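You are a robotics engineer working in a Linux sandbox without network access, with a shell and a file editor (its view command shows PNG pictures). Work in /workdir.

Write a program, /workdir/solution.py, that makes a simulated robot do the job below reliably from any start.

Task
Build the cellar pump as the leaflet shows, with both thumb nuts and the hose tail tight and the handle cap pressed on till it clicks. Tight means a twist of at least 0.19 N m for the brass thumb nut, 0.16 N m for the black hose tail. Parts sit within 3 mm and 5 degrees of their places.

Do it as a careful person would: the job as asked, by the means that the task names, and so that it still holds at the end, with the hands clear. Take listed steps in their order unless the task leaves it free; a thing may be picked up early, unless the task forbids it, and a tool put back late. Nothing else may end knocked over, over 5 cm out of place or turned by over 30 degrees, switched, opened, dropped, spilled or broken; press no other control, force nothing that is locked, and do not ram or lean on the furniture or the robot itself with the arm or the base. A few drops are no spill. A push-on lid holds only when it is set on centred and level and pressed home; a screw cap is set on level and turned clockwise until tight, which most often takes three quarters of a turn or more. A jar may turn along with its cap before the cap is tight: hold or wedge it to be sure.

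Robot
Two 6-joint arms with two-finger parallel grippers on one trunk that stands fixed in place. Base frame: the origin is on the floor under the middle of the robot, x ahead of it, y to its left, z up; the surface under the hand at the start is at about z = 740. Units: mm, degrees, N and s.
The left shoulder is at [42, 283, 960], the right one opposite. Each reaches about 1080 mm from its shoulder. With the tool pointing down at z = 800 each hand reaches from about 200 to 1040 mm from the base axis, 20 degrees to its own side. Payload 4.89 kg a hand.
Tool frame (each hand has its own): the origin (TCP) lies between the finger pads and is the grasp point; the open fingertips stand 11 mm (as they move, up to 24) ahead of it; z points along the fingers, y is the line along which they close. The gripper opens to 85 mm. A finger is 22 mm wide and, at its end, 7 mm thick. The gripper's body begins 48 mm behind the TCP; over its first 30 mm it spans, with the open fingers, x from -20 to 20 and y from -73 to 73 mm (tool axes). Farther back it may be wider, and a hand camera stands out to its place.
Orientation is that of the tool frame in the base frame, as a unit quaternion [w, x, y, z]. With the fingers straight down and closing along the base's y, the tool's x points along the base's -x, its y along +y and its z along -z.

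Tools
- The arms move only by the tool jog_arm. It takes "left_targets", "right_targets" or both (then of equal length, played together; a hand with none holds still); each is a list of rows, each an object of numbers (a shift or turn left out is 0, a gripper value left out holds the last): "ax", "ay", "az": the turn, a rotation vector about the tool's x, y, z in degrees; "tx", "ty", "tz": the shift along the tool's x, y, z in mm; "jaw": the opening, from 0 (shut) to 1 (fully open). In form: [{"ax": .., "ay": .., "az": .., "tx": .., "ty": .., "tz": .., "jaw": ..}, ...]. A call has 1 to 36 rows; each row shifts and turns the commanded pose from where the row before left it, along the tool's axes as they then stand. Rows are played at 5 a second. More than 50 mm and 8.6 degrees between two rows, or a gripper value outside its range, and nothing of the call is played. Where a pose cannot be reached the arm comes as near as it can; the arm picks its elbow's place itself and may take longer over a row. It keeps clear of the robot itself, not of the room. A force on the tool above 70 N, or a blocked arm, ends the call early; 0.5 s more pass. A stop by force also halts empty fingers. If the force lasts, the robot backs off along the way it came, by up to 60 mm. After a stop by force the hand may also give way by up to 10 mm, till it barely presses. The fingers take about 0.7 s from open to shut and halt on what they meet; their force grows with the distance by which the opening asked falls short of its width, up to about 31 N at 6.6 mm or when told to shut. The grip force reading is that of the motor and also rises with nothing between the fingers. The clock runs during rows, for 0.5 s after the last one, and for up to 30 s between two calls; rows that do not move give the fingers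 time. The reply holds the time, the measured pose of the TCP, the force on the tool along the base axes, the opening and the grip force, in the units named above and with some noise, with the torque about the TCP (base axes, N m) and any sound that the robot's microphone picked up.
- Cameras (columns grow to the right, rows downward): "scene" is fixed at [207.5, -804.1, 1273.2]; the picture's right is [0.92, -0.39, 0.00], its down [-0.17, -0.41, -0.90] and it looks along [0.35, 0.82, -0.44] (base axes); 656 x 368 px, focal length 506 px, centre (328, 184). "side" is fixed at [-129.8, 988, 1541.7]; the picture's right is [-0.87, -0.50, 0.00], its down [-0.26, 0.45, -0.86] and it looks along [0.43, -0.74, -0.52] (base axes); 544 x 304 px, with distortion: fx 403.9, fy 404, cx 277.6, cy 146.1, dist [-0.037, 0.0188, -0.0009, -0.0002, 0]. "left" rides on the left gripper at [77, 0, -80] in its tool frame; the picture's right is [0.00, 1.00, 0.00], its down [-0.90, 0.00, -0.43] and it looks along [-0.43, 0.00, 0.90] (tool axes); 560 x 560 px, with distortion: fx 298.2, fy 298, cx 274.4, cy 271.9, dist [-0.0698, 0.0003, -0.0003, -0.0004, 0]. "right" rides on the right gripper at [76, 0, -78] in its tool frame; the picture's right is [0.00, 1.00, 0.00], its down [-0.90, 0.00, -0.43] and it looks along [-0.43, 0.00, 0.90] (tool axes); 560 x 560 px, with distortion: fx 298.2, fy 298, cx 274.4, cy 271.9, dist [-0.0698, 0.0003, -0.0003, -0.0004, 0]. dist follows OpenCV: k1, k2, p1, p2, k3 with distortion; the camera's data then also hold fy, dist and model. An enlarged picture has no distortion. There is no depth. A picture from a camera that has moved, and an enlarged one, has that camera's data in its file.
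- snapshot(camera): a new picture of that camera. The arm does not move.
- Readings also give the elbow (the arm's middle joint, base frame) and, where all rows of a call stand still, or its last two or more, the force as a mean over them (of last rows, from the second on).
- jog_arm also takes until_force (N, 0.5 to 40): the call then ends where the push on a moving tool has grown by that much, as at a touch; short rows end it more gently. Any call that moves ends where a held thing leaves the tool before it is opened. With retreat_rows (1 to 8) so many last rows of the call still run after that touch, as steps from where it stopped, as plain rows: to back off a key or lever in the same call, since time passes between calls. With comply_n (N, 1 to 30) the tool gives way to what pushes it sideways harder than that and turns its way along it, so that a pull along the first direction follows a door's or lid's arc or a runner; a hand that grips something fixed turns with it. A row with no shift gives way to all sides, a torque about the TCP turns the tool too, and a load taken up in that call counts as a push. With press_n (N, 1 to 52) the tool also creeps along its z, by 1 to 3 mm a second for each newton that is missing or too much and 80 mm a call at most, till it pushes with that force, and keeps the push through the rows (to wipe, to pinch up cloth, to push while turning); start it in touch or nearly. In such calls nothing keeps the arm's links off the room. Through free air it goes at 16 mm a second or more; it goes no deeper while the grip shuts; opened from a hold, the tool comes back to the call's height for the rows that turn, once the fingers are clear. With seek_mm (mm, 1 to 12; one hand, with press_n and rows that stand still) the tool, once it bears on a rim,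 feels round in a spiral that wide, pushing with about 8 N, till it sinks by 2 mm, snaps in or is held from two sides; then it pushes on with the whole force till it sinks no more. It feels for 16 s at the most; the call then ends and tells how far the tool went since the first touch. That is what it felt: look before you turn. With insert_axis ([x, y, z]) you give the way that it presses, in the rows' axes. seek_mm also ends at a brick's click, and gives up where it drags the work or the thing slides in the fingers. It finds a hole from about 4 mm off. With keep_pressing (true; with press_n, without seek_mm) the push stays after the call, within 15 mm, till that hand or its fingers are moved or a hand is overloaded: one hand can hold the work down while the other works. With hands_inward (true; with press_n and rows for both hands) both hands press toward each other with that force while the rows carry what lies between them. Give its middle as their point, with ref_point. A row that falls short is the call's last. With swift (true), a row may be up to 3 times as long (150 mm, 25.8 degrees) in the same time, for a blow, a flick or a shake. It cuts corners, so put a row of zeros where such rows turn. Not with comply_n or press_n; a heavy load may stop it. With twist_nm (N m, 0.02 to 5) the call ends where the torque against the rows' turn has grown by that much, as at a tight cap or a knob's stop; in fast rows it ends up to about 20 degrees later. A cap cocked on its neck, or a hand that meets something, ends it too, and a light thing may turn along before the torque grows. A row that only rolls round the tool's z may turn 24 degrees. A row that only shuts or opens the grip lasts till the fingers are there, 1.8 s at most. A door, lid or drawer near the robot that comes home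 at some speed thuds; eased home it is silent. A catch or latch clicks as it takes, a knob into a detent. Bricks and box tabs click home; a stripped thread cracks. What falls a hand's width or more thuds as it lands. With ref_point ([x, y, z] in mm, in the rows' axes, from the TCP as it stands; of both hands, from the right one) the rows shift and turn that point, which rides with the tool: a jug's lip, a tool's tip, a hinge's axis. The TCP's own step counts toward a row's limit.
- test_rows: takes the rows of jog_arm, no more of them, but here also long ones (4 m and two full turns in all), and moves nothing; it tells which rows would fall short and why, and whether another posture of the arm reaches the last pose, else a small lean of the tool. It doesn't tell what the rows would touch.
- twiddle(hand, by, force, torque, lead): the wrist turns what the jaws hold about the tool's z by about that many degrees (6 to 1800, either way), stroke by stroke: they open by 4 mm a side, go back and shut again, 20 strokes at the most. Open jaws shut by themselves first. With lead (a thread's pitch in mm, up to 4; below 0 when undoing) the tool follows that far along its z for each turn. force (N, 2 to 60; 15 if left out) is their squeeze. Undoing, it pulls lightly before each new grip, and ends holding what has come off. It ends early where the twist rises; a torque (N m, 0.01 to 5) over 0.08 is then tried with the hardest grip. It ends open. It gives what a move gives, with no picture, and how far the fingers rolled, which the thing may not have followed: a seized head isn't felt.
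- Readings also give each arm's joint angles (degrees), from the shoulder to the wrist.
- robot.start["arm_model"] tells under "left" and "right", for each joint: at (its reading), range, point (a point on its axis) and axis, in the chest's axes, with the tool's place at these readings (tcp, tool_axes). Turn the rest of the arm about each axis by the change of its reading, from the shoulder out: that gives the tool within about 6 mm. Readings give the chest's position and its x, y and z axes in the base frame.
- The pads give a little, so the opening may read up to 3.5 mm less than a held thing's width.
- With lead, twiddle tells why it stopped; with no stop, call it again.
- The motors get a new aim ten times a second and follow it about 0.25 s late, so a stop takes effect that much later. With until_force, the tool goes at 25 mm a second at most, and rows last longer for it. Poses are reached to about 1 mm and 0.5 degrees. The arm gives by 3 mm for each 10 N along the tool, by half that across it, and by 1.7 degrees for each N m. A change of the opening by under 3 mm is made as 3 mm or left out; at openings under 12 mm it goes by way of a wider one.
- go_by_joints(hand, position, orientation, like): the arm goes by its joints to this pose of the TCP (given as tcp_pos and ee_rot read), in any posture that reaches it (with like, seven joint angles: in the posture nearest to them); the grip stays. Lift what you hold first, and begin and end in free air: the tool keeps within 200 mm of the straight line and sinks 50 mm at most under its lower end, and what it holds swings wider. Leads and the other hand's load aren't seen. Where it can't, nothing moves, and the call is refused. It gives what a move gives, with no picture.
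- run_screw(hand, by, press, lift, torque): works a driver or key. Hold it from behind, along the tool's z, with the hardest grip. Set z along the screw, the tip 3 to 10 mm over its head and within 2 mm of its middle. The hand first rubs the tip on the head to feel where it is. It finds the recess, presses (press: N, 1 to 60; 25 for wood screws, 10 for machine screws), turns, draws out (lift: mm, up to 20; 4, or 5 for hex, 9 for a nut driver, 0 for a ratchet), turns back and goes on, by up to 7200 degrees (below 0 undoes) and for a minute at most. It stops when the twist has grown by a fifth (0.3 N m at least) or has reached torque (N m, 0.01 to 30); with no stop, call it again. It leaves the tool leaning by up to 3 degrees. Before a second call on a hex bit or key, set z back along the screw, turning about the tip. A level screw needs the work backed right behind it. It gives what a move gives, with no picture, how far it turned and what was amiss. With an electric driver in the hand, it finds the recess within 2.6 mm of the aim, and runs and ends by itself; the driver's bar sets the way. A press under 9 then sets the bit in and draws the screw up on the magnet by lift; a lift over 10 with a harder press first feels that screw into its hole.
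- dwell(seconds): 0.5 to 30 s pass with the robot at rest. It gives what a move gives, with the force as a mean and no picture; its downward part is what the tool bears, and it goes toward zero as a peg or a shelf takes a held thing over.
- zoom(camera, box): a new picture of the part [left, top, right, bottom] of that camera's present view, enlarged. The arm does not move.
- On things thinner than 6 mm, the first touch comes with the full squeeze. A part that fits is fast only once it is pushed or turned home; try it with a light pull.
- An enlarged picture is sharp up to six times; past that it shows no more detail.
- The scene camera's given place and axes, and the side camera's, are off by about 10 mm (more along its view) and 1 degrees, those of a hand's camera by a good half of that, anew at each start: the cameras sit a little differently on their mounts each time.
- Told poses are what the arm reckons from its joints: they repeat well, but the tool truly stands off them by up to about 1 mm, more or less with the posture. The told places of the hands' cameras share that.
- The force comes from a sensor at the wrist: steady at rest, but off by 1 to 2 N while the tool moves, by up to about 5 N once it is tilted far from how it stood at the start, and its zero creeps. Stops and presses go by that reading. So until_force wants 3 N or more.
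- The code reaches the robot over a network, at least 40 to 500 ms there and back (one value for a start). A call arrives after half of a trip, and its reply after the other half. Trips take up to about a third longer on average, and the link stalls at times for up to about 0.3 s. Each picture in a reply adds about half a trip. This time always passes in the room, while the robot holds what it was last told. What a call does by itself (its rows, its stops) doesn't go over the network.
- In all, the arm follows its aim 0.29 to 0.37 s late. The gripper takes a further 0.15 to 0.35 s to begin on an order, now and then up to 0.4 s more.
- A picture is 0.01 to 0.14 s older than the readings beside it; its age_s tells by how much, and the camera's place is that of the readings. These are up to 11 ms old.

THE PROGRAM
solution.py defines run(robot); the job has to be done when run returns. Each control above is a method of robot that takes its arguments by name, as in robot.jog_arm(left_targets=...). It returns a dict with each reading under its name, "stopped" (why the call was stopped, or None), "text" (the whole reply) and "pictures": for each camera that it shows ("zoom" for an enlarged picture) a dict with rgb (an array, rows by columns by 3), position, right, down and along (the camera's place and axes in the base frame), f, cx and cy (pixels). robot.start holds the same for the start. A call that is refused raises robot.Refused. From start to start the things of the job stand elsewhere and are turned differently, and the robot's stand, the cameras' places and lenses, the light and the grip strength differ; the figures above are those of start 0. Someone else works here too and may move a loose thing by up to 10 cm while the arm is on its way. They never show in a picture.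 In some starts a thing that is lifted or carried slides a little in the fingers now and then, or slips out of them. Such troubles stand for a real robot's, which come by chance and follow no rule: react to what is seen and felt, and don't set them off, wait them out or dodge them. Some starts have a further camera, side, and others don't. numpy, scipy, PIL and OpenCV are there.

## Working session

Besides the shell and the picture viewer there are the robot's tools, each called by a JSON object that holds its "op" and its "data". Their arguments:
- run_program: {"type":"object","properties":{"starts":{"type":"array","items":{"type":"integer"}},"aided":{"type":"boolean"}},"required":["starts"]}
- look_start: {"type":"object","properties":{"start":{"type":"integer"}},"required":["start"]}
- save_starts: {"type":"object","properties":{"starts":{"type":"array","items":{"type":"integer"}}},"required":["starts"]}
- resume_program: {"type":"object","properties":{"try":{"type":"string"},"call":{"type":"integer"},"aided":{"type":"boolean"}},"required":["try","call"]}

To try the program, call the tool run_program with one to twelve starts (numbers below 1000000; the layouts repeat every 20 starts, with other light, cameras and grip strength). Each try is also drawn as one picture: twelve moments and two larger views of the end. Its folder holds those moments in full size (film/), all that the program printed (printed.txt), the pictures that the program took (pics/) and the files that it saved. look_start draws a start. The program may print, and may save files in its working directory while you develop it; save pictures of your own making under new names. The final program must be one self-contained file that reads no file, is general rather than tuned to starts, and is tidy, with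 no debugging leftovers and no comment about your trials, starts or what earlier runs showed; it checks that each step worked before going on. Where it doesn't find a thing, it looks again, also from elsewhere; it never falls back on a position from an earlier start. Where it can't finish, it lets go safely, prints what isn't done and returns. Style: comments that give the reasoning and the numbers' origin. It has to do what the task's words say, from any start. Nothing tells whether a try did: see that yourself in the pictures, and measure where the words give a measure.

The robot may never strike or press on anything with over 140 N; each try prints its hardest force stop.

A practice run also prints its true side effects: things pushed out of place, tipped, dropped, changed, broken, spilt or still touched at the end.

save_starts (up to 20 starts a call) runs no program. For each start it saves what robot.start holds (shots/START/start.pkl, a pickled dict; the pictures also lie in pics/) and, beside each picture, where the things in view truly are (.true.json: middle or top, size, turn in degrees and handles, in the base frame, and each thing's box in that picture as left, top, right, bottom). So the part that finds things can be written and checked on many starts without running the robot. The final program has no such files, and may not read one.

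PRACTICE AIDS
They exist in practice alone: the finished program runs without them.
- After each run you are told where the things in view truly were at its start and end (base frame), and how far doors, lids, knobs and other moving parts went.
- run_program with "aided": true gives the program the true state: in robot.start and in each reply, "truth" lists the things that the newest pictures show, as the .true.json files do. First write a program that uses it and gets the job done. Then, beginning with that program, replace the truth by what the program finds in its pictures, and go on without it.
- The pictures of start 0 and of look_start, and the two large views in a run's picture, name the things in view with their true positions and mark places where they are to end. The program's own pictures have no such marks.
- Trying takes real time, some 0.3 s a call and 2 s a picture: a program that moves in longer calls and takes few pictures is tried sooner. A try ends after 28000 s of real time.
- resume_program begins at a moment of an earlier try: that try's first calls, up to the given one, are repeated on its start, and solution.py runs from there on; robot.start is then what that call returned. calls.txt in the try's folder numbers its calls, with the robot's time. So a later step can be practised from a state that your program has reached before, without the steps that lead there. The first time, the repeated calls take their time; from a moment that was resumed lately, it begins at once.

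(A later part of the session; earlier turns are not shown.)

```bash
cd /workdir/dev; cat p5_bench.py p7_screw.py
```

```text
# ------------------------------------------------------------------ the leaflet's steps

# A model in the right place has half of its edges or more borne out, one in a wrong place a quarter.
SURE, LIKELY, FAINT = 0.5, 0.33, 0.2


class Piece:
    """One step of the leaflet: a part, where it belongs, how it is held for that, and where it is."""

    def __init__(self, part, seat, entry, tip, width, bears=0.0, guide=None, spins=range(0, 360, 15),
                 size=None, twist=None, pitch=None, wrench=None):
        self.part, self.name = part, part.name
        self.seat = shift(*seat)  # its place in the foot's frame
        self.entry = entry  # how far above that it first meets the pump
        self.bears = bears  # and how far above that it stops sliding on
        self.tip, self.width = tip, width  # the fingertips' height on it, and its width there
        self.size = size or width  # its width there when the fingers do not squeeze it
        self.guide = guide  # the piece that guides it, if that is not the foot
        self.spins = spins  # the ways round in which the fingers may take it
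        self.twist, self.pitch = twist, pitch  # if it is screwed on: N m that make it tight, mm a turn
        self.wrench = wrench or (tip, self.size)  # where the fingers take it to turn it
        self.play = bears + 5 if twist else 0.0  # how far above its seat it may be let go
        self.rest = None  # its pose while no hand has it; None while that is not known
        self.mark = 0.0  # how well the pictures bore that out when it was found
        self.hand = self.grasp = None  # the hand that has it, and its pose in that tool's frame
        self.span = None  # the fingers' opening when they had shut on it
        self.carried = False  # whether a hand has had it
        self.last_seen = None  # where it was let go or went missing
        self.misses = []  # where a hand went for it in vain
        self.fitted = self.done = False  # whether it is on the pump, and its step finished

    @property
    def pose(self):
        return self.hand.tool @ self.grasp if self.hand else self.rest

    @property
    def shape(self):
        return SQUEEZED_SEAL if self.part is SEAL and self.hand and self.hand.gap < 50 else self.part

    def points(self):
        return place(self.pose, self.shape.skin)

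    def opened(self, width):
        """The opening with which the fingers come round it for a grip this wide: 8 mm to spare on each side."""
        return round(min(85, width + self.size - self.width + 16))

    def release(self):
        self.last_seen = place(self.pose, self.part.middle)
        self.rest, self.hand = self.pose, None

    def lose(self):
        self.release()
        self.rest, self.fitted = None, False


def leaflet():
    """Steps 2 to 11; the foot of step 1 stands ready. Each seat is the top of what carries it.
    The first nut comes up twice: it is tightened after the second."""
    strainer = Piece(STRAINER, (0, 0, 10), 25, 5, 58)
    casing = Piece(CASING, (0, 0, 30), 48, 5, 72, spins=(48, 132, 228, 312))
    shaft = Piece(SHAFT, (0, 0, 14), 20, 46, 6)
    impeller = Piece(IMPELLER, (0, 0, 34), 46, 24, 19.8, guide=shaft)
    seal = Piece(SEAL, (0, 0, 49), 31, -0.5, SEAL_SQUEEZE, 5.0, casing, size=59)
    motor = Piece(MOTOR, (0, 0, 57), 23, 54, 55.8)
    nuts = [Piece(NUT, (x, 0, 63), 15, 5, 25.6, 5.9, twist=0.19, pitch=1.0) for x in (-STUD, STUD)]
    poppet = Piece(POPPET, (0, -OUTLET, 62), 12, 17.5, 9.8, guide=casing)
    tail = Piece(TAIL, (0, -OUTLET, 60), 31, 36, 20.5, 7.5, casing, twist=0.16, pitch=2.5, wrench=(9, 39))
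    cap = Piece(CAP, (0, 0, 137), 9, 18, 8, 1.0, motor, spins=(0, 180))
    return [strainer, casing, shaft, impeller, seal, motor, *nuts, nuts[0], poppet, tail, cap]


# ------------------------------------------------------------------ moving about the bench


class Bench:
    """Knows where everything is, and moves the hands clear of it."""

    def __init__(self, robot):
        self.robot = robot
        self.hands = [Hand(robot, 'right'), Hand(robot, 'left')]
        self.steps = leaflet()
        self.pieces = list(dict.fromkeys(self.steps))
        self.foot = None

    def other(self, hand):
        return self.hands[hand is self.hands[0]]

    def held(self, hand):
        return next((piece for piece in self.pieces if piece.hand is hand), None)

    def clicked(self):
        return any(hand.clicked for hand in self.hands)

    def standing(self, skip=()):
        """The pieces that have been found and are in no hand."""
        return [piece for piece in self.pieces
                if piece.rest is not None and not piece.hand and piece not in skip]

    def loose(self):
        return [piece for piece in self.pieces if not piece.fitted and not piece.hand]

    def ceiling(self):
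        """The height that is clear of the loose parts, wherever someone may have moved them."""
        return self.foot[2, 3] + 14 + max([SHAFT_BLOCK.high] + [piece.part.height for piece in self.loose()])

    def room(self, points, skip=(), most=30.0):
        """The least distance from these points to anything on the bench."""
        local = place(inv(self.foot), points)
        least = min(most, distance(BENCH, local).min())
        low = local[:, 2] < 30 + most
        if low.any():
            least = min(least, distance(FIXTURES, local[low]).min())
        for part, T in [(FOOT, self.foot)] + [(piece.part, piece.rest) for piece in self.standing(skip)]:
            near = norm(points - place(T, part.middle), axis=1) < part.radius + least
            if near.any():
                least = min(least, distance(part.solids, place(inv(T), points[near])).min())
        return float(least)

    def way(self, hand, goal, gap=None):
        """The stops of the lowest way to the goal that crosses the bench above the ceiling and
        keeps 18 mm from everything, or as much as its ends do. None if there is none."""
        piece, start = self.held(hand), hand.tool
        points = gripper_skin(round(hand.gap))
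        if piece:
            points = np.vstack([points, place(piece.grasp, piece.shape.skin)])
        elif gap:
            points = np.vstack([points[::2], gripper_skin(round(gap))[::2]])
        ends = [(T[:3, 3], self.room(place(T, points))) for T in (start, goal)]
        ceiling = self.ceiling() - 3

        def free(T):
            at, swept = T[:3, 3], place(T, points)
            if swept[:, 2].min() < ceiling and min(norm((at - end)[:2]) for end, _ in ends) > 15:
                return False
            return self.room(swept, most=19) >= min(18, *(room - 2 + 0.5 * norm((at - end)[:2]) for end, room in ends))

        low, top = sorted((start[2, 3], goal[2, 3]))
        for height in (low, *np.arange(low + 20, top, 30), *(top + np.arange(0, 240, 30))):
            stops = [hand.eased(shift(z=height - T[2, 3]) @ T) for T in (start, goal) if height > T[2, 3] + 1] + [goal]
            at, joints = start, hand.joints
            for stop in stops:
                line = hand.line(at, joints, stop)
                if line is None:
                    break
                a, b, joints = line
                count = 1 + int(norm((b - a)[:3]) / 15 + norm((b - a)[3:]) / 10)
                if not all(free(tool_at(*a + (b - a) * u)) for u in np.arange(1, count + 1) / count):
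                    break
                at = stop
            else:
                return stops
        return None

    def move(self, hand, goal, gap=None):
        """Takes a hand to a pose, by way of its parking place if need be, opening it to `gap`."""
        stops = self.way(hand, goal, gap)
        if stops is None and self.way(hand, self.parking(hand)):
            self.move(hand, self.parking(hand))
            stops = self.way(hand, goal, gap)
        if stops is None:
            raise Trouble(f'there is no free way for the {hand.side} hand')
        hand.go(*stops, speed=0.6 if self.held(hand) else 1.0, gap=gap)

    def parking(self, hand):
        return tool_at(500, 0.5 * self.foot[1, 3] + hand.sign * 500, self.foot[2, 3] + 280)

    def park(self, hand):
        if norm(hand.tool - self.parking(hand)) > 10:
            self.move(hand, self.parking(hand))

    def travel(self, hand, goal, gap=None):
        """Takes one hand to a pose, with the other out of its way."""
        self.park(self.other(hand))
        self.move(hand, goal, gap)

    # ---- measuring

    def screens(self, skip=()):
        """Everything but the foot that may hide a thing, as (solids, pose)."""
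        return ([(piece.shape.solids, piece.pose) for piece in self.pieces
                 if piece.pose is not None and piece not in skip]
                + [(fingers(round(hand.gap)), hand.tool) for hand in self.hands]
                + [(FIXTURES[1:], self.foot)])

    def others(self, piece):
        """The foot, the shaft's block and all other pieces that stand on the bench, as solids."""
        return ([Placed(FOOT.solids + [SHAFT_BLOCK] * (piece.part is not SHAFT), self.foot)]
                + [Placed(other.part.solids, other.rest) for other in self.standing([piece])])

    def measure(self, piece, at, views, reach, trust):
        """Fits a piece near a pose. Gives how well the best view bears it out, and its pose."""
        screens = self.screens([piece]) + [(FOOT.solids, self.foot)]
        shape, axes = (piece.shape, piece.hand.tool[:3, :3]) if trust is PINCHED else (piece.part, np.eye(3))
        T, support = fit(shape.solids, at, views, reach, trust, screens, axes)
        log('    measure', piece.name, (inv(self.foot) @ T)[:3, 3], rotvec(inv(self.foot) @ swing(UP, T[:3, 2]) @ self.foot)[:2], wrap(heading(T[:3, 0]) - heading(self.foot[:3, 0])), np.array(support))
        return max(support), piece.part.alike(T, at)

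    def measure_held(self, piece, views, offset=np.eye(4)):
        """Finds how the piece sits in the fingers now: it may have slid or swung between the pads.
        `offset` takes this arm's poses to those of the views."""
        tool = offset @ piece.hand.tool
        before = tool @ piece.grasp
        support, T = self.measure(piece, before, views, 2.0, PINCHED)
        if support < SURE or piece.part.apart(T, before)[0] > 2:
            pads = place(tool, UP * (tip_depth(piece.hand.gap) - 10))
            slides = [shift(z=-down) @ about(pads, turn(*tool[:3, 1] * tilt))
                      for down in (-4, 0, 4, 8, 13) for tilt in (0, -8, 8, -18, 18)]
            better, other = best_of(self.measure(piece, slide @ before, views, 2.5, PINCHED) for slide in slides)
            if better > support + 0.1:
                support, T = self.measure(piece, other, views, 1.5, PINCHED)
        log('  held', piece.name, support, (inv(before) @ T)[:3, 3], rotvec(inv(before) @ T))
        if support < LIKELY:
            raise Trouble(f'the {piece.name} is not seen in the fingers')
        piece.grasp = inv(tool) @ T

    def seated(self, piece, T, higher=0.0):
        """Whether a pose is on the seat, or up to so many mm over it. The task allows 3 mm and
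        5 degrees; half a mm and a degree of that are kept for the error of the pictures."""
        seat = self.foot @ piece.seat
        off, turned = piece.part.apart(T, shift(z=np.clip(T[2, 3] - seat[2, 3], 0, higher)) @ seat)
        return off < 2.5 and turned < 4

    def sits(self, piece, views, least):
        """The pose of a piece if the views show it on its seat, or on its thread, and bear that
        out well enough; else None. It is also sought higher up, where it may have stuck."""
        seat = piece.part.alike(self.foot @ piece.seat, piece.pose)
        fits = [self.measure(piece, shift(z=higher) @ seat, views, 2.0, GUIDED)
                for higher in np.arange(0, max(8, piece.play + 1), 3.5)]
        # Long straight edges fit at any height, so a pose off the seat has to fit clearly better.
        _, support, T = best_of((support + 0.1 * self.seated(piece, T, piece.play), support, T) for support, T in fits)
        log('  sits', piece.name, support, (inv(seat) @ T)[:3, 3], rotvec(inv(seat) @ T))
        return T if support > least and self.seated(piece, T, piece.play) else None

    def calibrate(self, hand):
        """Finds how the camera truly sits on the hand, from the foot seen in six postures."""
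        seen, middle = [], UP * 25
        for away, lean_x, lean_y, yaw in ((330, 0, 0, 0), (260, 0, -28, 0), (260, -28 * hand.sign, 0, 0),
                                          (230, 0, 0, -75), (230, 0, 0, 75), (230, 0, 0, 0)):
            goal = hand.camera_over(place(self.foot, middle), away, lean_x, lean_y, yaw)
            if hand.reach(goal) is None:
                continue
            self.travel(hand, goal)
            view = hand.look(place(self.foot, FOOT.skin), 20)
            own = [(fingers(round(hand.gap)), hand.tool)]
            _, T = Sketch(view, hand).slide(FOOT, self.foot, 20)
            T, _ = fit(FOOT.solids, T, [view], 5.0, (8.0, 2.0), own)
            T, (support,) = fit(FOOT.solids, T, [view], 1.5, (8.0, 2.0), own)
            log('calibrate', hand.side, T[:3, 3], rotvec(T), support)
            if support > LIKELY:
                seen.append((view.told, inv(view.camera) @ T))
        if len(seen) < 4:
            raise Trouble('the foot was not seen well enough')

        def unpack(x):
            return shift(*x[:3]) @ turn(*x[3:6]), shift(*x[6:9]) @ self.foot @ turn(*x[9:])

        def misfit(x, felt):
            # The arm's own errors are about 0.3 mm and 0.1 degrees, the mount's 5 mm and 0.5.
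            correction, foot = unpack(x)
            poses = [told @ correction @ relative for told, relative in seen]
            return np.concatenate([np.r_[(place(T, middle) - place(foot, middle)) / 0.3,
                                         rotvec(T @ inv(foot)) / 0.1] for T in poses]
                                  + [x[:3] / 5, x[3:6] / 0.5, (foot[2, 3] - np.array(felt)) / 0.05])

        def solve(*felt):
            best = least_squares(misfit, np.zeros(12), loss='soft_l1', f_scale=2.0, args=(felt,))
            hand.correction, foot = unpack(best.x)
            self.foot = shift(*foot[:3, 3]) @ turn(z=heading(foot[:3, 0]))
            log('  correction', best.x[:6], 'foot', foot[:3, 3], rotvec(foot), 'cost', best.cost)

        # The pictures leave the height open by 2 mm; a light touch on the foot's bush settles it.
        solve()
        touch = tool_at(*place(self.foot, UP * ON_BUSH), yaw=heading(self.foot[:3, 0]))
        self.move(hand, shift(z=70) @ touch)
        hand.jaws(0, shift(z=10) @ touch)
        if not hand.feel(4, (shift(z=-7) @ touch, 0.8)):
            raise Trouble('the foot was not felt where it was seen')
        log('  touch', hand.tool[:3, 3], hand.force)
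        solve(hand.tool[2, 3] - ON_BUSH)
        hand.go(shift(z=90) @ touch)

    def pump(self, skip=()):
        """The pump as built so far, in the foot's frame."""
        return FOOT.solids + [Placed(piece.part.solids, inv(self.foot) @ piece.rest)
                              for piece in self.standing(skip) if piece.fitted]

    def watch(self, hand, points):
        """Brings the other hand to where its camera sees these points from the side, as near to
        square to this hand's view as the pump and the fingers allow. Gives the hands that see."""
        helper, middle = self.other(hand), points.mean(0)
        own, bones = heading(hand.eye() - middle), hand.bones(hand.joints)
        solids = [Placed(self.pump(), self.foot), Placed(fingers(round(hand.gap)), hand.tool)]
        choices = []
        for side in helper.sign * np.arange(50, 151, 20):
            lean = 30 * unit(np.cross(UP, turn(z=side)[:3, 0]))
            goal = helper.camera_over(middle, 330, *lean[:2], side - 180, 30)
            joints = helper.reach(goal)
            if joints is not None and norm(helper.bones(joints)[:, None] - bones, axis=2).min() > 150:
                shown = 1 - hidden(solids, points, helper.eye(goal)).mean()
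                choices.append((shown * (0.3 + abs(np.sin(np.radians(side - own)))), goal))
        for _, goal in best_first(choices):
            stops = self.way(helper, goal, 85)
            if stops:
                helper.go(*stops, gap=85)
                return [hand, helper]
        return [hand]

    def survey(self, hands, piece):
        """Pictures of the pump and of a piece at it. An arm's reckoning is off by up to a millimetre,
        so each camera is then shifted till it has the pump where it is known to stand. Gives the
        views and the shift of the first."""
        corners = place(self.foot, [(x, y, z) for x in (-80, 80) for y in (-45, 45) for z in (0, 40)])
        screens = self.screens([other for other in self.pieces if other.fitted and other is not piece])
        views, shifts = [], []
        for hand in hands:
            view = hand.look(np.vstack([piece.points(), corners]), 3)
            # The nest lets the foot turn by two degrees.
            T, (support,) = fit(self.pump([piece]), self.foot, [view], 2.5, (1.5, (0.05, 0.05, 1.5)), screens)
            log('    survey', hand.side, (inv(self.foot) @ T)[:3, 3], rotvec(inv(self.foot) @ T), support)
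            shifts.append(self.foot @ inv(T) if support > LIKELY else np.eye(4))
            view.camera = shifts[-1] @ view.camera
            views.append(view)
        return views, shifts[0]

    def check(self, piece, hands, least):
        """Whether a piece that no hand holds is seen on its seat; if in doubt, it looks from the side too."""
        for _ in range(2):
            T = self.sits(piece, self.survey(hands, piece)[0], least)
            if T is not None:
                piece.rest, piece.fitted = T, True
                return True
            if len(hands) < 2:
                hands = self.watch(hands[0], place(piece.rest, piece.part.few))
        return False
# ------------------------------------------------------------------ screwing by hand


class Screwing:
    """A hand that turns a piece on its thread, stroke by stroke, as the motor beside it leaves
    the fingers only 40 degrees either way from broadside.

    A nut draws the motor down on the soft seal, so its twist rises slowly, and in slow strokes the
    fingers creep round it too soon. It is tightened in brisk ones, in which they slip at about
    0.011 N m for each newton of the grip. The wider tail binds within 15 degrees and would get
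    0.8 N m that way: it is tightened gently."""

    STROKE = 77.0  # three swift rows

    def __init__(self, hand, piece, broadside):
        self.hand, self.piece, self.gentle = hand, piece, piece.part is TAIL
        self.tip, self.width = piece.wrench
        self.lead = piece.pitch * self.STROKE / 360  # the mm that a stroke takes it down
        self.first = broadside + self.STROKE / 2  # the tool's yaw where a stroke begins
        self.base = piece.rest[:3, 3].copy()  # the middle of its underside, as this arm reckons
        self.felt = False  # whether the fingers have felt where its axis is
        self.left = None  # the mm of thread that are left
        self.zero = None  # the twist sensor's reading with the fingers open

    def pose(self, share, higher=0.0):
        """The tool's pose at this share of a stroke; it sinks with the thread."""
        height = self.tip + tip_depth(self.width) + higher - share * self.lead
        return tool_at(*self.base + UP * height, yaw=self.first - share * self.STROKE)

    def above(self):
        return self.pose(0.5, self.piece.part.height - self.tip + 25)

    def in_reach(self):
        return all(self.hand.reach(T) is not None for T in (self.pose(0), self.pose(1), self.above()))

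    def place(self, base, left):
        """Takes in what a picture shows. Once the fingers have felt the axis, they know it better."""
        self.base, self.left = np.r_[self.base[:2] if self.felt else base[:2], base[2]], left

    def strokes_left(self):
        """How many brisk strokes the thread has room for. The pictures may be out by 1.5 mm."""
        return int((self.left - 1.5 * self.gentle) / self.lead)

    def sink(self, share):
        sunk = np.clip(self.left + 0.5, 0, share * self.lead)
        self.base[2] -= sunk
        self.left -= sunk

    def twist(self):
        return self.hand.torque[2] - self.zero

    def come_down(self):
        stopped = self.hand.feel(6, (self.pose(0.5, 20), 8), (self.pose(0.5), 4))
        if stopped and self.hand.tool[2, 3] > self.pose(0.5, 2)[2, 3]:
            raise Trouble(f'the fingers met something on their way to the {self.piece.name}')
        # One reading is good to about 0.015 N m.
        self.zero = np.mean([self.hand.torque[2]] + [self.hand.jog([STILL])[f'{self.hand.side}_ft_torque'][2]
                                                     for _ in range(3)])

    def new_grip(self, start):
        """The rows that open the fingers, swing them back and shut them. A row that does nothing
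        but open or shut lasts till they are there, so they never drag the piece back."""
        share = wrap(self.first - posture(start)[5]) / self.STROKE
        back = [self.pose(each) for each in np.linspace(share, 0, 4 if share < 1.002 else 5)[1:]]
        return [opening(self.width + 6), *self.hand.rows_through(back, start), opening(0)]

    def play(self, rows):
        """Plays rows that end with the piece held, and shifts the axis toward where the fingers
        feel no push from the side."""
        reply = self.hand.jog(rows + [STILL], swift=True)
        if reply['stopped']:
            raise Trouble(f"the {self.piece.name} could not be turned: {reply['stopped']}")
        if not self.hand.holds(self.width):
            raise Trouble(f'the {self.piece.name} is not between the fingers')
        across = self.hand.tool[:3, 1]
        self.base += across * (self.hand.force @ across) * GIVE[1] * 0.6
        self.felt = True

    def spin(self, strokes):
        """Brisk strokes, three to a call. Tells whether the piece resists at the end of them."""
        for first in range(0, strokes, 3):
            rows, at = [], self.hand.aim
            for _ in range(min(3, strokes - first)):
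                turning = [self.pose(share) for share in (1 / 3, 2 / 3, 1)]
                rows += self.new_grip(at) + self.hand.rows_through(turning, self.pose(0))
                self.sink(1)
                at = turning[-1]
            self.play(rows)
            log('  spun', self.hand.tool[:3, 3], self.hand.force, self.twist(), self.hand.gap)
            if self.twist() > self.piece.twist:
                break
        return self.twist() > 0.06

    def stroke(self, twist):
        """One slow stroke from a new grip; tells whether it was stopped by a twist of so many N m."""
        hand = self.hand
        self.play(self.new_grip(hand.aim) + [STILL])
        rows = hand.rows_through([self.pose(share) for share in np.arange(1, 13) / 12])
        stopped = hand.jog(rows + [STILL], twist_nm=float(max(0.08, twist - self.twist())))['stopped']
        self.sink(wrap(self.first - posture(hand.tool)[5]) / self.STROKE)
        log('  stroke', twist, 'done', wrap(self.first - posture(hand.tool)[5]), 'now', self.twist(), hand.force, hand.gap, bool(stopped))
        return bool(stopped) and 'torque' in stopped

    def probe(self, enough):
        """The most twist that the piece is felt to stand, as a mean of two readings, up to about `enough`
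        N m. From a new grip the hand turns on by a few degrees at a time, over one of the twelve
        corners, on which the fingers hold best. It does not pause, as they creep under load."""
        self.play(self.new_grip(self.hand.aim) + [STILL])
        turned = most = 0
        while turned < 45 and most <= enough:
            before = self.twist()
            turned += 2 if before > 0.12 else 4
            self.hand.jog(self.hand.rows_through([self.pose(turned / self.STROKE)]))
            most = max(most, (before + self.twist()) / 2)
            log('  probe', turned, self.twist(), self.hand.force)
        return most

    def tighten(self):
        """Turns on till the twist is more than that asked by four times the sensor's noise, or just
        clear of it where weak fingers have long given no more. Tells whether it got so far."""
        tight, bound = self.piece.twist, 0
        for count in range(14):
            # Slipping fingers may end a brisk stroke between two corners, where they feel nothing.
            binds = self.stroke(tight) if self.gentle else (self.spin(3) or count > 2)
            if binds:
                enough = tight + (0.06 if bound < 2 else 0.025)
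                most = self.twist() if self.twist() > tight + 0.06 else self.probe(enough)
                bound += most > 0.12
                if most > enough or bound == 6:
                    return most > enough
        raise Trouble(f'the {self.piece.name} turns without binding')

    def let_go(self):
        self.hand.jaws(self.width + 8, self.pose(0.5), self.above())
```

```bash
cd /workdir/dev; sed -n 1,250p p8_job.py
```

```text
# ------------------------------------------------------------------ picking up


class Picker(Finder):
    """Gets a piece into a hand, held along its axis."""

    def grips_along(self, piece, leans=(0,)):
        """The ways to take a piece from above: (merit, tool pose in its frame, its width there).
        The seal stays only in fingers that reach well below its flange."""
        heights = (0, 1.2) if piece.part is SEAL else (0, 1.5, 3, 4.5)
        return [(-1.5 * higher, tool_at(0, 0, piece.tip + higher, yaw=spin) @ turn(y=lean)
                 @ shift(z=-tip_depth(piece.width)), piece.width)
                for spin, lean, higher in product(piece.spins, leans, heights)]

    def grips_across(self, piece):
        """The ways to take one that lies, by its lower end. The camera should be at that end, out of
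        the other hand's way. One that is upside down is taken aslant, from any side."""
        down = place(inv(piece.pose), piece.pose[:3, 3] - UP)
        ways = (((-40, -47), range(0, 360, 30), (0, -4, -8)) if down[2] > 0.7
                else ((0, -12, 12, -24, 24), (0, -15, 15), (0,)))
        grips = []
        for rank, (height, width, deepest) in enumerate(CROSS_GRIPS.get(piece.part, ())):
            for lean, roll, offset, share, yaw in product(*ways, (1, 0.7, 0.4, 0.2), (0, 180)):
                grip = (shift(z=height + offset) @ turn(z=heading(down) + roll) @ turn(y=90 + lean) @ turn(z=yaw)
                        @ shift(z=share * deepest - tip_depth(width)))
                # The fingertips should pass its axis by 4 mm, where it is deepest between them.
                past = min(4, share * deepest + max(lean, 0) / 10)
                if distance(fingers(round(width + 1)), place(inv(grip), piece.part.skin)).min() > -0.2:
                    merit = 2 * (past + share) - abs(lean) / 8 + 3 * (yaw > 0) - 4 * rank + offset / 4
                    grips.append((merit, grip, width))
        return grips

    def grips_beside(self, piece, held, gap):
        """The ways to take a piece along its axis while a hand has it at this grip: (merit, grip).
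        With its pads across the giver's, the taker sets right what those left open."""
        giver = [Placed(fingers(round(gap)) + WRIST, held)]
        rooms = [(distance(giver, place(grip, gripper_skin(piece.opened(width)))).min(), merit, grip)
                 for merit, grip, width in self.grips_along(piece)]
        return [(merit + 2 * min(room, 7) + 3 * abs(grip[:3, 0] @ held[:3, 1]), grip)
                for room, merit, grip in rooms if room > 1]

    def mounting_pose(self, hand, piece, grasp):
        """The tool's pose that puts the piece on its seat, turned as suits the hand best, and its merit."""
        seat = self.foot @ piece.seat
        if norm(piece.seat[:2, 3]):
            spins = [self.broadside(piece) - posture(seat @ inv(grasp))[5]]
        else:
            spins = np.arange(0, 360, piece.part.period or 15)
        points = gripper_skin(round(min(85, piece.size + 8)))
        pump = [Placed(self.pump(), self.foot)]
        mouth = place(shift(z=piece.entry + HOVER) @ seat, piece.part.few * [1, 1, 0])
        best = -np.inf, None
        for spin in spins:
            goal = seat @ turn(z=spin) @ inv(grasp)
            merit = min(self.room(place(shift(z=3) @ goal, points), [piece]), 12) - abs(posture(goal)[5]) / 60
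            if merit > best[0] and hand.reach(goal) is not None:
                merit -= 6 * hidden(pump, mouth, hand.eye(shift(z=piece.entry + HOVER) @ goal)).mean()
                best = best_of([best, (merit, goal)])
        return best

    def broadside(self, piece):
        """The tool's yaw that has both fingers beside the motor and the camera on the outside."""
        return heading(self.foot[:3, :3] @ -piece.seat[:3, 3])

    def roomy(self, piece, grips):
        """Those of the grips for which there is room, for either hand, the best first."""
        threaded = piece.twist and self.seated(piece, piece.pose, piece.play)
        choices = []
        for merit, grip, width in grips:
            goal = piece.pose @ grip
            lean = angle(goal[:3, 2], -UP)
            if lean > 55 or threaded and abs(wrap(posture(goal)[5] - self.broadside(piece))) > 10:
                continue
            # The open fingers end higher up than those that have shut on it.
            room = self.room(place(goal, gripper_skin(round(width))), [piece], 6) + 1
            for back in (0, 25, 50) if room > 0.4 else ():
                room = self.room(place(goal @ shift(z=-back), gripper_skin(piece.opened(width))), [piece], room)
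            for hand in self.hands:
                side = hand.sign * (goal[1, 3] - self.foot[1, 3])
                if room > 0.4 and side > -170:
                    choices.append((merit + 2 * room - abs(posture(goal)[5]) / 60 - lean / 10 + 3 * np.tanh(side / 100),
                                    hand, grip, width))
        return best_first(choices)

    def usable(self, piece, hand, grip):
        """Whether a hand can reach a grip, and see the piece on its way there."""
        points, others = place(piece.pose, piece.part.few), self.others(piece)
        return all(hand.reach(T) is not None and hidden(others, points, hand.eye(T)).mean() < 0.35
                   for T in (piece.pose @ grip, self.approach(piece, hand, grip)))

    def choose_grip(self, piece):
        """The best hand, grip and width to take a piece with; None if there are none."""
        if angle(piece.pose[:3, 2], UP) < 50:
            for leans in ((0,), (-12, 12)):  # a leaning tool reaches 50 mm farther
                for merit, hand, grip, width in self.roomy(piece, self.grips_along(piece, leans)):
                    if self.usable(piece, hand, grip) and (
                            not piece.part.period or self.mounting_pose(hand, piece, inv(grip))[0] > 1):
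                        log('  grip', hand.side, posture(piece.pose @ grip), 'merit', merit)
                        return hand, grip, width
            return None
        # One that lies should leave the other hand room; if it does not, it is still taken to a freer place.
        usable = (choice for choice in self.roomy(piece, self.grips_across(piece)) if self.usable(piece, *choice[1:3]))
        choices = [(merit + best_of([(-20,), *self.grips_beside(piece, grip, width)])[0], hand, grip, width)
                   for merit, hand, grip, width in islice(usable, 20)]
        log('  grip across', [(round(c[0], 1), c[1].side, posture(piece.pose @ c[2]), c[3]) for c in best_first(choices)[:1]], 'of', len(choices))
        return best_of(choices)[1:] if choices else None

    def approach(self, piece, hand, grip):
        """The pose from which the fingers feel their way to a grip: 15 mm short of the piece, and
        above the ceiling if the arm reaches that high."""
        goal = piece.pose @ grip
        short = max(35, 15 + tip_depth(0) - place(inv(grip), piece.part.skin)[:, 2].min())
        lowest = place(goal, gripper_skin(50))[:, 2].min()
        high = goal @ shift(z=-max(short, (lowest - self.ceiling()) / goal[2, 2]))
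        return high if hand.reach(high) is not None else goal @ shift(z=-short)

    def close_on(self, hand, piece, at, grip, width, view):
        """From behind the grip: comes round the piece that was seen at this pose, looks again and shuts."""
        goal = at @ grip
        back = (inv(goal) @ hand.tool)[2, 3]
        if hand.feel(6, (goal @ shift(z=back + 10), 5), (goal, 5)) and norm((inv(goal) @ hand.tool)[:3, 3]) > 3:
            raise Trouble(f'the fingers met something on their way to the {piece.name}')
        near = hand.look(place(at, piece.part.skin))
        support, seen = self.measure(piece, at, [near], 3.0, FREE)
        if support < FAINT or piece.part.apart(seen, at)[0] > 7:
            raise Trouble(f'the {piece.name} has moved')
        _, at = self.measure(piece, seen, [view, near], 1.5, FREE)
        if angle(at[:3, 2], UP) < 3:  # then it stands flat
            at = about(place(at, piece.part.middle), swing(at[:3, 2], UP)) @ at
        hand.settle(at @ grip, 1.0)
        if piece.part is SHAFT and angle(grip[:3, 2], -UP) > 45:
            hand.feel(4, (shift(z=-4) @ hand.aim, 0.8))  # only fingertips on the ground get under its middle
        hand.jaws(SEAL_SQUEEZE if piece.part is SEAL else 0)
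        log('  closed', hand.gap, hand.squeeze, hand.force, hand.tool[:3, 3])
        if not hand.holds(width):
            raise Trouble(f'the fingers missed the {piece.name}')
        # The pads draw it into the middle between them.
        grasp = inv(hand.tool) @ at
        pinch = place(grasp @ grip, UP * (tip_depth(width) - 5))
        grasp = shift(y=-pinch[1]) @ about(pinch, swing(grasp[:3, 2], grasp[:3, 2] * [1, 0, 1])) @ grasp
        if piece.part is SEAL:  # it narrows along the way they shut
            grasp = grasp @ turn(z=heading(inv(grasp)[:3, 1]) - 90)
        piece.hand, piece.grasp, piece.span = hand, grasp, hand.gap
        piece.rest, piece.fitted, piece.carried = None, False, True

    def bed(self, hand, piece, yaw, gather):
        """Both fingertips press the seal level in the casing's mouth, twice, crosswise. With
        `gather` they first close round its flange, which brings it to the middle."""
        for each in (yaw, yaw + 90):
            top = tool_at(*place(self.foot @ piece.seat, UP * (SEAL.height + tip_depth(44))), yaw=each)
            self.travel(hand, shift(z=35) @ top, 80 if gather else 44)
            if gather and each == yaw:
                hand.feel(6, (shift(z=tip_depth(55) - tip_depth(44) - 2.3) @ top, 4))
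                hand.jaws(55)
                hand.jaws(75, shift(z=35) @ top)
            hand.jaws(44)
            hand.feel(8, (shift(z=15) @ top, 5), (shift(z=-2) @ top, 1.5))
            log('  bed', each, gather, hand.tool[2, 3] - top[2, 3], hand.force)
            hand.go(shift(z=35) @ top, speed=0.5)
        hand.jaws(70)

    def settled(self, piece, hands):
        """Whether a piece that no hand holds is on its seat. The soft seal may hang askew over it."""
        for yaw, gather in ((-90, False), (-45, False), (-90, True), (-45, False)) if piece.part is SEAL else ():
            if self.check(piece, hands, LIKELY):
                return True
            hands = hands[:1]
            self.bed(hands[0], piece, yaw, gather)
        return self.check(piece, hands, LIKELY)

    def look_from(self, point, count):
        """Brings the nearer hand's camera over a point, each time from another side. Gives that hand."""
        hand = self.hands[int(point[1] > self.foot[1, 3])]
        leans = [(0, 0), (0, -25), (-25 * hand.sign, 0), (25 * hand.sign, 0), (0, -25)]
        goals = [hand.camera_over(point, 260, *lean) for lean in leans[count:] + leans]
        self.travel(hand, next((goal for goal in goals if hand.reach(goal) is not None), goals[0]), 85)
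        return hand

    def pick(self, piece):
        """Finds a piece, goes over it, finds it again from there, and shuts the fingers on it.
        One that turns out to be on its seat already is left there."""
        if piece.rest is None:
            self.look_round(piece)
        piece.misses.append(place(piece.rest, piece.part.middle))  # unless the fingers get there
        for count in range(5):
            # What showed poorly from afar, or leaves no room for a grip, may have been mistaken.
            choice = self.choose_grip(piece) if count or piece.mark > SURE else None
            middle = place(piece.rest, piece.part.middle)
            if choice:
                hand, grip, width = choice
                self.travel(hand, self.approach(piece, hand, grip), piece.opened(width))
            else:
                hand = self.look_from(middle, count)
            spots = [middle] if choice else [middle + (x, y, 0) for x, y in product((-35, 0, 35), repeat=2)]
            sketch = Sketch(hand.look(piece.points(), 25 if choice else 60), hand)
            mark, T = self.find(piece, [sketch], spots, piece.last_seen is not None, [piece.rest])
            if mark < LIKELY:
                raise Trouble(f'the {piece.name} is not where it was')
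            off, turned = piece.part.apart(T, piece.rest)
            piece.rest = piece.part.alike(T, piece.rest)
            if norm((T - self.foot @ piece.seat)[:2, 3]) < 14 and (piece.part is not CAP or self.clicked()):
                if self.settled(piece, [hand]):
                    return None
            if choice and off < 6 and turned < 8:
                piece.misses.pop()
                return self.close_on(hand, piece, piece.rest, grip, width, sketch.view)
        raise Trouble(f'no grip on the {piece.name} was found')

    def hand_over(self, piece):
        """Passes a piece that is held across to the other hand, which takes it along its axis.
        The two tools meet in a V, high over the free front of the bench."""
        giver, taker = piece.hand, self.other(piece.hand)
        half = angle(-UP, piece.grasp[:3, 2]) / 2
        meeting = shift(self.foot[0, 3] - 120, self.foot[1, 3], self.foot[2, 3] + 200)
        meeting[:3, :3] = Rotation.align_vectors([place(turn(x=way * giver.sign * half), UP) for way in (-1, 1)],
                                                 [-UP, piece.grasp[:3, 2]])[0].as_matrix()
        self.travel(giver, meeting)
        self.measure_held(piece, [giver.look(piece.points())])
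        choices = [(merit - abs(posture(piece.pose @ grip)[5]) / 60, grip)
                   for merit, grip in self.grips_beside(piece, inv(piece.grasp), giver.gap)
                   if taker.reach(piece.pose @ grip) is not None]
        if not choices:
            raise Trouble(f'the {piece.name} cannot be handed over')
        _, grip = best_of(choices)
        log('  hand over', posture(giver.tool), posture(piece.pose @ grip), max(c[0] for c in choices))
        ready = piece.pose @ grip @ shift(z=piece.tip - piece.part.height - 20)
        self.move(taker, ready @ shift(z=-70), piece.opened(piece.width))
        taker.go(ready, speed=0.5)
        view = taker.look(piece.points())
        support, at = self.measure(piece, piece.pose, [view], 3.0, FREE)
        if support < FAINT:
            raise Trouble(f'the other hand does not see the {piece.name}')
        self.close_on(taker, piece, at, grip, piece.width, view)
        giver.jaws(giver.gap + 20)
        taker.go(taker.aim @ shift(z=-60), speed=0.5)
        giver.go(giver.aim @ shift(z=-80), speed=0.5)

    def along(self, piece):
        """Whether a piece is held along its axis, and not across."""
        return angle(piece.grasp[:3, 2], -UP) < 45

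    def put_down(self, piece):
        """Sets what a hand holds on the nearest free part of the board, to take it anew."""
        hand = piece.hand
        upright = swing(piece.pose[:3, 2], UP) if self.along(piece) else swing(hand.tool[:3, 2], -UP)
        tool = upright @ shift(*-hand.tool[:3, 3]) @ hand.tool
        points = np.vstack([gripper_skin(piece.opened(hand.gap)), place(piece.grasp, piece.shape.skin)])
        spots = [place(self.foot, (-hand.sign * x, y, 0)) for x in range(120, 281, 40) for y in range(-60, 141, 40)]
        goals = [shift(*spot + UP * (12 - place(tool, points)[:, 2].min())) @ tool for spot in spots]
        goal = max(goals, key=lambda T: self.room(place(T, points[::3]) * [1, 1, 0] + UP * (self.foot[2, 3] + 25)))
```

```bash
cd /workdir/dev; sed -n 251,480p p8_job.py
```

```text
        self.travel(hand, shift(z=self.ceiling() - self.foot[2, 3] - 12) @ goal)
        hand.feel(5, (goal, 5), (shift(z=-25) @ goal, 2))
        piece.release()
        hand.jaws(piece.opened(hand.gap), shift(z=100) @ hand.aim)


# ------------------------------------------------------------------ the job

# A piece comes to a halt this many mm over where it enters, as it may have slid down in the fingers.
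HOVER = 14
ATTEMPTS = 8


class Job(Picker):
    """Builds the pump, step by step."""

    def align(self, piece, hands):
        """Brings the piece just over where it enters; gives the tool's pose when it is home."""
        hand = piece.hand
        for _ in range(4):
            views, offset = self.survey(hands, piece)
            self.measure_held(piece, views, offset)
            held, seat = offset @ piece.pose, self.foot @ piece.seat
            if angle(piece.grasp[:3, 2], -UP) > 20:
                raise Trouble(f'the {piece.name} has swung in the fingers')
            if piece.guide:  # that has some play of its own
                mouth = piece.seat[:3, 3] - piece.guide.seat[:3, 3]
                mouth[2] = min(mouth[2] + piece.entry, piece.guide.part.height)
                seat[:2, 3] = place(piece.guide.rest, mouth)[:2]
            goal = piece.part.alike(seat, held)
            home = inv(offset) @ goal @ inv(piece.grasp)
            off, turned = norm((goal - held)[:2, 3]), piece.part.apart(goal, held)[1]
            log('  off', (goal - held)[:3, 3], turned, 'grasp', piece.grasp[:3, 3], piece.grasp[:3, 2])
            if off < 3 and turned < 3:
                hand.settle(shift(z=piece.entry + 5) @ home, 0.45)
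                return home
            hand.go(shift(z=piece.entry + HOVER) @ home, speed=0.3)
        raise Trouble(f'the {piece.name} does not hold still in the fingers')

    def lower(self, piece, home, seek):
        """Lowers the piece till it bears; tells whether that was at the height where it should."""
        hand, low, high = piece.hand, piece.bears - 4, max(piece.bears + 2, piece.play)
        if piece.part is SEAL:
            # A knock on the fingertips makes it spring out of them. So they stop 2 mm over the
            # casing's rim, which its flange is to lie on, and it drops the rest of the way.
            over = piece.bears + 2 - (piece.grasp[2, 3] - tip_depth(hand.gap))
            touched = hand.feel(4, (shift(z=over + 6) @ home, 4), (shift(z=over) @ home, 1.5))
            log('  lowered', touched, over, hand.tool[:3, 3] - home[:3, 3], hand.force, hand.gap)
            if not touched and hand.gap > piece.size - 4:
                # It has sprung back round, and has spread the fingers: they can now go down to the rim.
                hand.feel(4, (shift(z=-6) @ hand.aim, 1.0))
                log('  to the rim', hand.tool[:3, 3] - home[:3, 3], hand.force, hand.gap)
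                hand.jaws(piece.size + 4)
            return not touched or hand.tool[2, 3] - home[2, 3] < over + 2
        touched = hand.feel(6, (shift(z=low) @ home, 2))
        for force in (9, 12):
            left = hand.tool[2, 3] - home[2, 3]
            log('  lowered', touched, hand.tool[:3, 3] - home[:3, 3], hand.force, hand.torque)
            if not touched or left < high:
                break
            if left < piece.entry - 2:
                # It has entered and sticks: the hand yields to the push from the side and tries harder.
                yielded = shift(*hand.force[:2] * GIVE[:2]) @ hand.aim
                touched = hand.feel(force, (shift(z=home[2, 3] + low - yielded[2, 3]) @ yielded, 2))
            elif seek:
                hand.jog([STILL] * 5, press_n=9, seek_mm=4)
                touched, seek = hand.feel(force, (shift(z=home[2, 3] + low - hand.aim[2, 3]) @ hand.aim, 2)), False
        return touched and -2 < hand.tool[2, 3] - home[2, 3] < high

    def insert(self, piece, careful):
        """Puts a piece on the pump as far as it slides. The other hand's camera helps with the thin
        shaft, whose lean the hand's own cannot tell, and wherever a try has failed."""
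        hand = piece.hand
        _, home = self.mounting_pose(hand, piece, piece.grasp)
        if home is None:
            raise Trouble(f'the {piece.name} is held so that it cannot be put on')
        self.travel(hand, shift(z=piece.entry + HOVER) @ home)
        hands = [hand]
        for attempt in range(3):
            if len(hands) < 2 and (careful or attempt or piece.part is SHAFT):
                hands = self.watch(hand, place(piece.pose, piece.shape.few * [1, 1, 0.3]))
            home = self.align(piece, hands)
            if self.lower(piece, home, seek=attempt > 0):
                return hands
            # The height was wrong, or the piece has slid in the fingers or out of them: the picture tells.
            views, offset = self.survey(hands, piece)
            if self.sits(piece, views, SURE) is not None:
                return hands
            self.measure_held(piece, views, offset)
            held = offset @ piece.pose
            if self.seated(piece, held, piece.bears):
                return hands
            hand.go(shift(z=(self.foot @ piece.seat - held)[2, 3] + piece.entry + HOVER) @ hand.aim, speed=0.2)
        raise Trouble(f'the {piece.name} does not go on')

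    def press(self, piece):
        """Presses the cap on, harder each time, till it clicks. The fingertips bear on its dome."""
        for force in (15, 28, 40, 52, None):
            if self.clicked():
                return
            if force:
                piece.hand.jog([STILL] * 6, press_n=force)
                log('  pressed', force, piece.hand.tool[:3, 3], piece.hand.force)
        raise Trouble(f'the {piece.name} does not click')

    def put_on(self, piece, careful):
        """Puts a piece that is in a hand on the pump, lets go of it and checks it."""
        hands = [piece.hand]
        if not self.seated(piece, piece.pose, max(piece.bears, piece.play)):
            if not self.along(piece):
                self.hand_over(piece)
            for hand in self.hands:
                hand.clicked = False
            hands = self.insert(piece, careful)
        if piece.part is CAP:
            self.press(piece)
        hand = piece.hand
        piece.release()
        hand.jaws(piece.size + 10, shift(z=piece.part.height - piece.tip + 25) @ hand.aim)
        if not self.settled(piece, hands):
            raise Trouble(f'the {piece.name} is not on its seat')

    def follow_thread(self, screwing):
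        """Looks where a piece is on its thread, and tells the screwing hand."""
        piece = screwing.piece
        views, offset = self.survey([screwing.hand], piece)
        T = self.sits(piece, views, LIKELY)
        if T is None:
            piece.lose()
            raise Trouble(f'the {piece.name} is not on its thread')
        piece.rest = T
        screwing.place((inv(offset) @ T)[:3, 3], (T - self.foot @ piece.seat)[2, 3])

    def screw_on(self, piece, tight):
        """Screws a piece down till the pictures show its thread nearly ended, and tightens it if asked.
        Tells whether it was felt to be tight."""
        nearest = sorted(self.hands, key=lambda hand: norm((hand.tool - piece.rest)[:3, 3]))
        able = [each for each in (Screwing(hand, piece, self.broadside(piece)) for hand in nearest) if each.in_reach()]
        if not able:
            raise Trouble(f'no hand can turn the {piece.name}')
        screwing, vain = able[0], 0
        self.travel(screwing.hand, screwing.above(), screwing.width + 10)
        self.follow_thread(screwing)
        screwing.come_down()
        while screwing.strokes_left() > 0:
            strokes, before = min(12, screwing.strokes_left()), screwing.left
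            resists = screwing.spin(strokes)
            self.follow_thread(screwing)
            log('  run down', strokes, 'sunk', before - screwing.left, 'left', screwing.left)
            stands = before - screwing.left < 0.3 * strokes * screwing.lead
            if (resists or stands) and screwing.left < 2:  # it bears already
                break
            vain += stands
            if vain == 3:
                raise Trouble(f'the thread does not take the {piece.name}')
        felt_tight = tight and screwing.tighten()
        screwing.let_go()
        self.follow_thread(screwing)
        if tight and not self.seated(piece, piece.rest):
            raise Trouble(f'the {piece.name} has jammed above its seat')
        return felt_tight

    def fit_piece(self, piece, careful):
        """Takes a piece and puts it on, unless it is there already, and screws it on if it has a thread."""
        if not piece.fitted and not piece.hand:
            self.pick(piece)
        if piece.hand:
            self.put_on(piece, careful)
        # The motor rocks on the soft seal, so no nut is tightened till both are down.
        last = all(other.fitted for other in self.pieces if other.part is piece.part)
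        piece.done = self.screw_on(piece, last) if piece.twist else True

    def recover(self, piece, anew):
        """After a trouble: draws the empty hands back, and gives up a piece that has left the
        fingers or is guided by the pump. One that is held across, or with `anew` any, is set down."""
        if piece.pose is not None and not piece.fitted and (
                not piece.hand or not piece.hand.holds(piece.span)
                or self.seated(piece, piece.pose, max(piece.entry - 5, piece.bears))):
            piece.lose()
        for hand in self.hands:
            if hand is not piece.hand and hand.tool[2, 3] < self.foot[2, 3] + 260:
                hand.jaws(max(hand.gap, piece.wrench[1]) + 8)
                hand.go(hand.eased(hand.aim @ shift(z=-70)), speed=0.4)
        if piece.hand and (anew or not self.along(piece)):
            self.put_down(piece)

    def succeeds(self, subject, action, *arguments):
        """Tries an action, and says what went wrong."""
        try:
            action(*arguments)
            return True
        except (Trouble, self.robot.Refused) as trouble:
            print(f'With the {subject}: {trouble}.')
            return False

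    def step(self, piece):
        """One step of the leaflet, taken up again after each trouble."""
        for attempt in range(ATTEMPTS):
            if self.succeeds(piece.name, self.fit_piece, piece, attempt > 0 and piece.hand is not None):
                return
            self.succeeds(piece.name, self.recover, piece, attempt % 2 == 1)
        raise Trouble(f'the {piece.name} failed {ATTEMPTS} times')

    def build(self):
        self.find_foot()
        for hand in self.hands:
            self.calibrate(hand)
        for piece in self.steps:
            self.step(piece)
            checkpoint(self, self.steps.index(piece))

    def leave(self):
        """Sets down what a hand may still hold, and takes both hands away from the pump."""
        for hand in self.hands if self.foot is not None else ():
            if self.held(hand):
                self.succeeds(f'{hand.side} hand', self.put_down, self.held(hand))
            self.succeeds(f'{hand.side} hand', self.park, hand)


def run(robot):
    job = Job(robot)
    try:
        job.build()
    except (Trouble, robot.Refused) as trouble:
        print(f'Stopped, as {trouble}.')
    job.leave()
    left = [f'{piece.name} (on, but not felt to be tight)' if piece.fitted else piece.name
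            for piece in job.pieces if not piece.done]
    print('Not done: ' + ', '.join(left) + '.' if left else 'The pump is built.')
```

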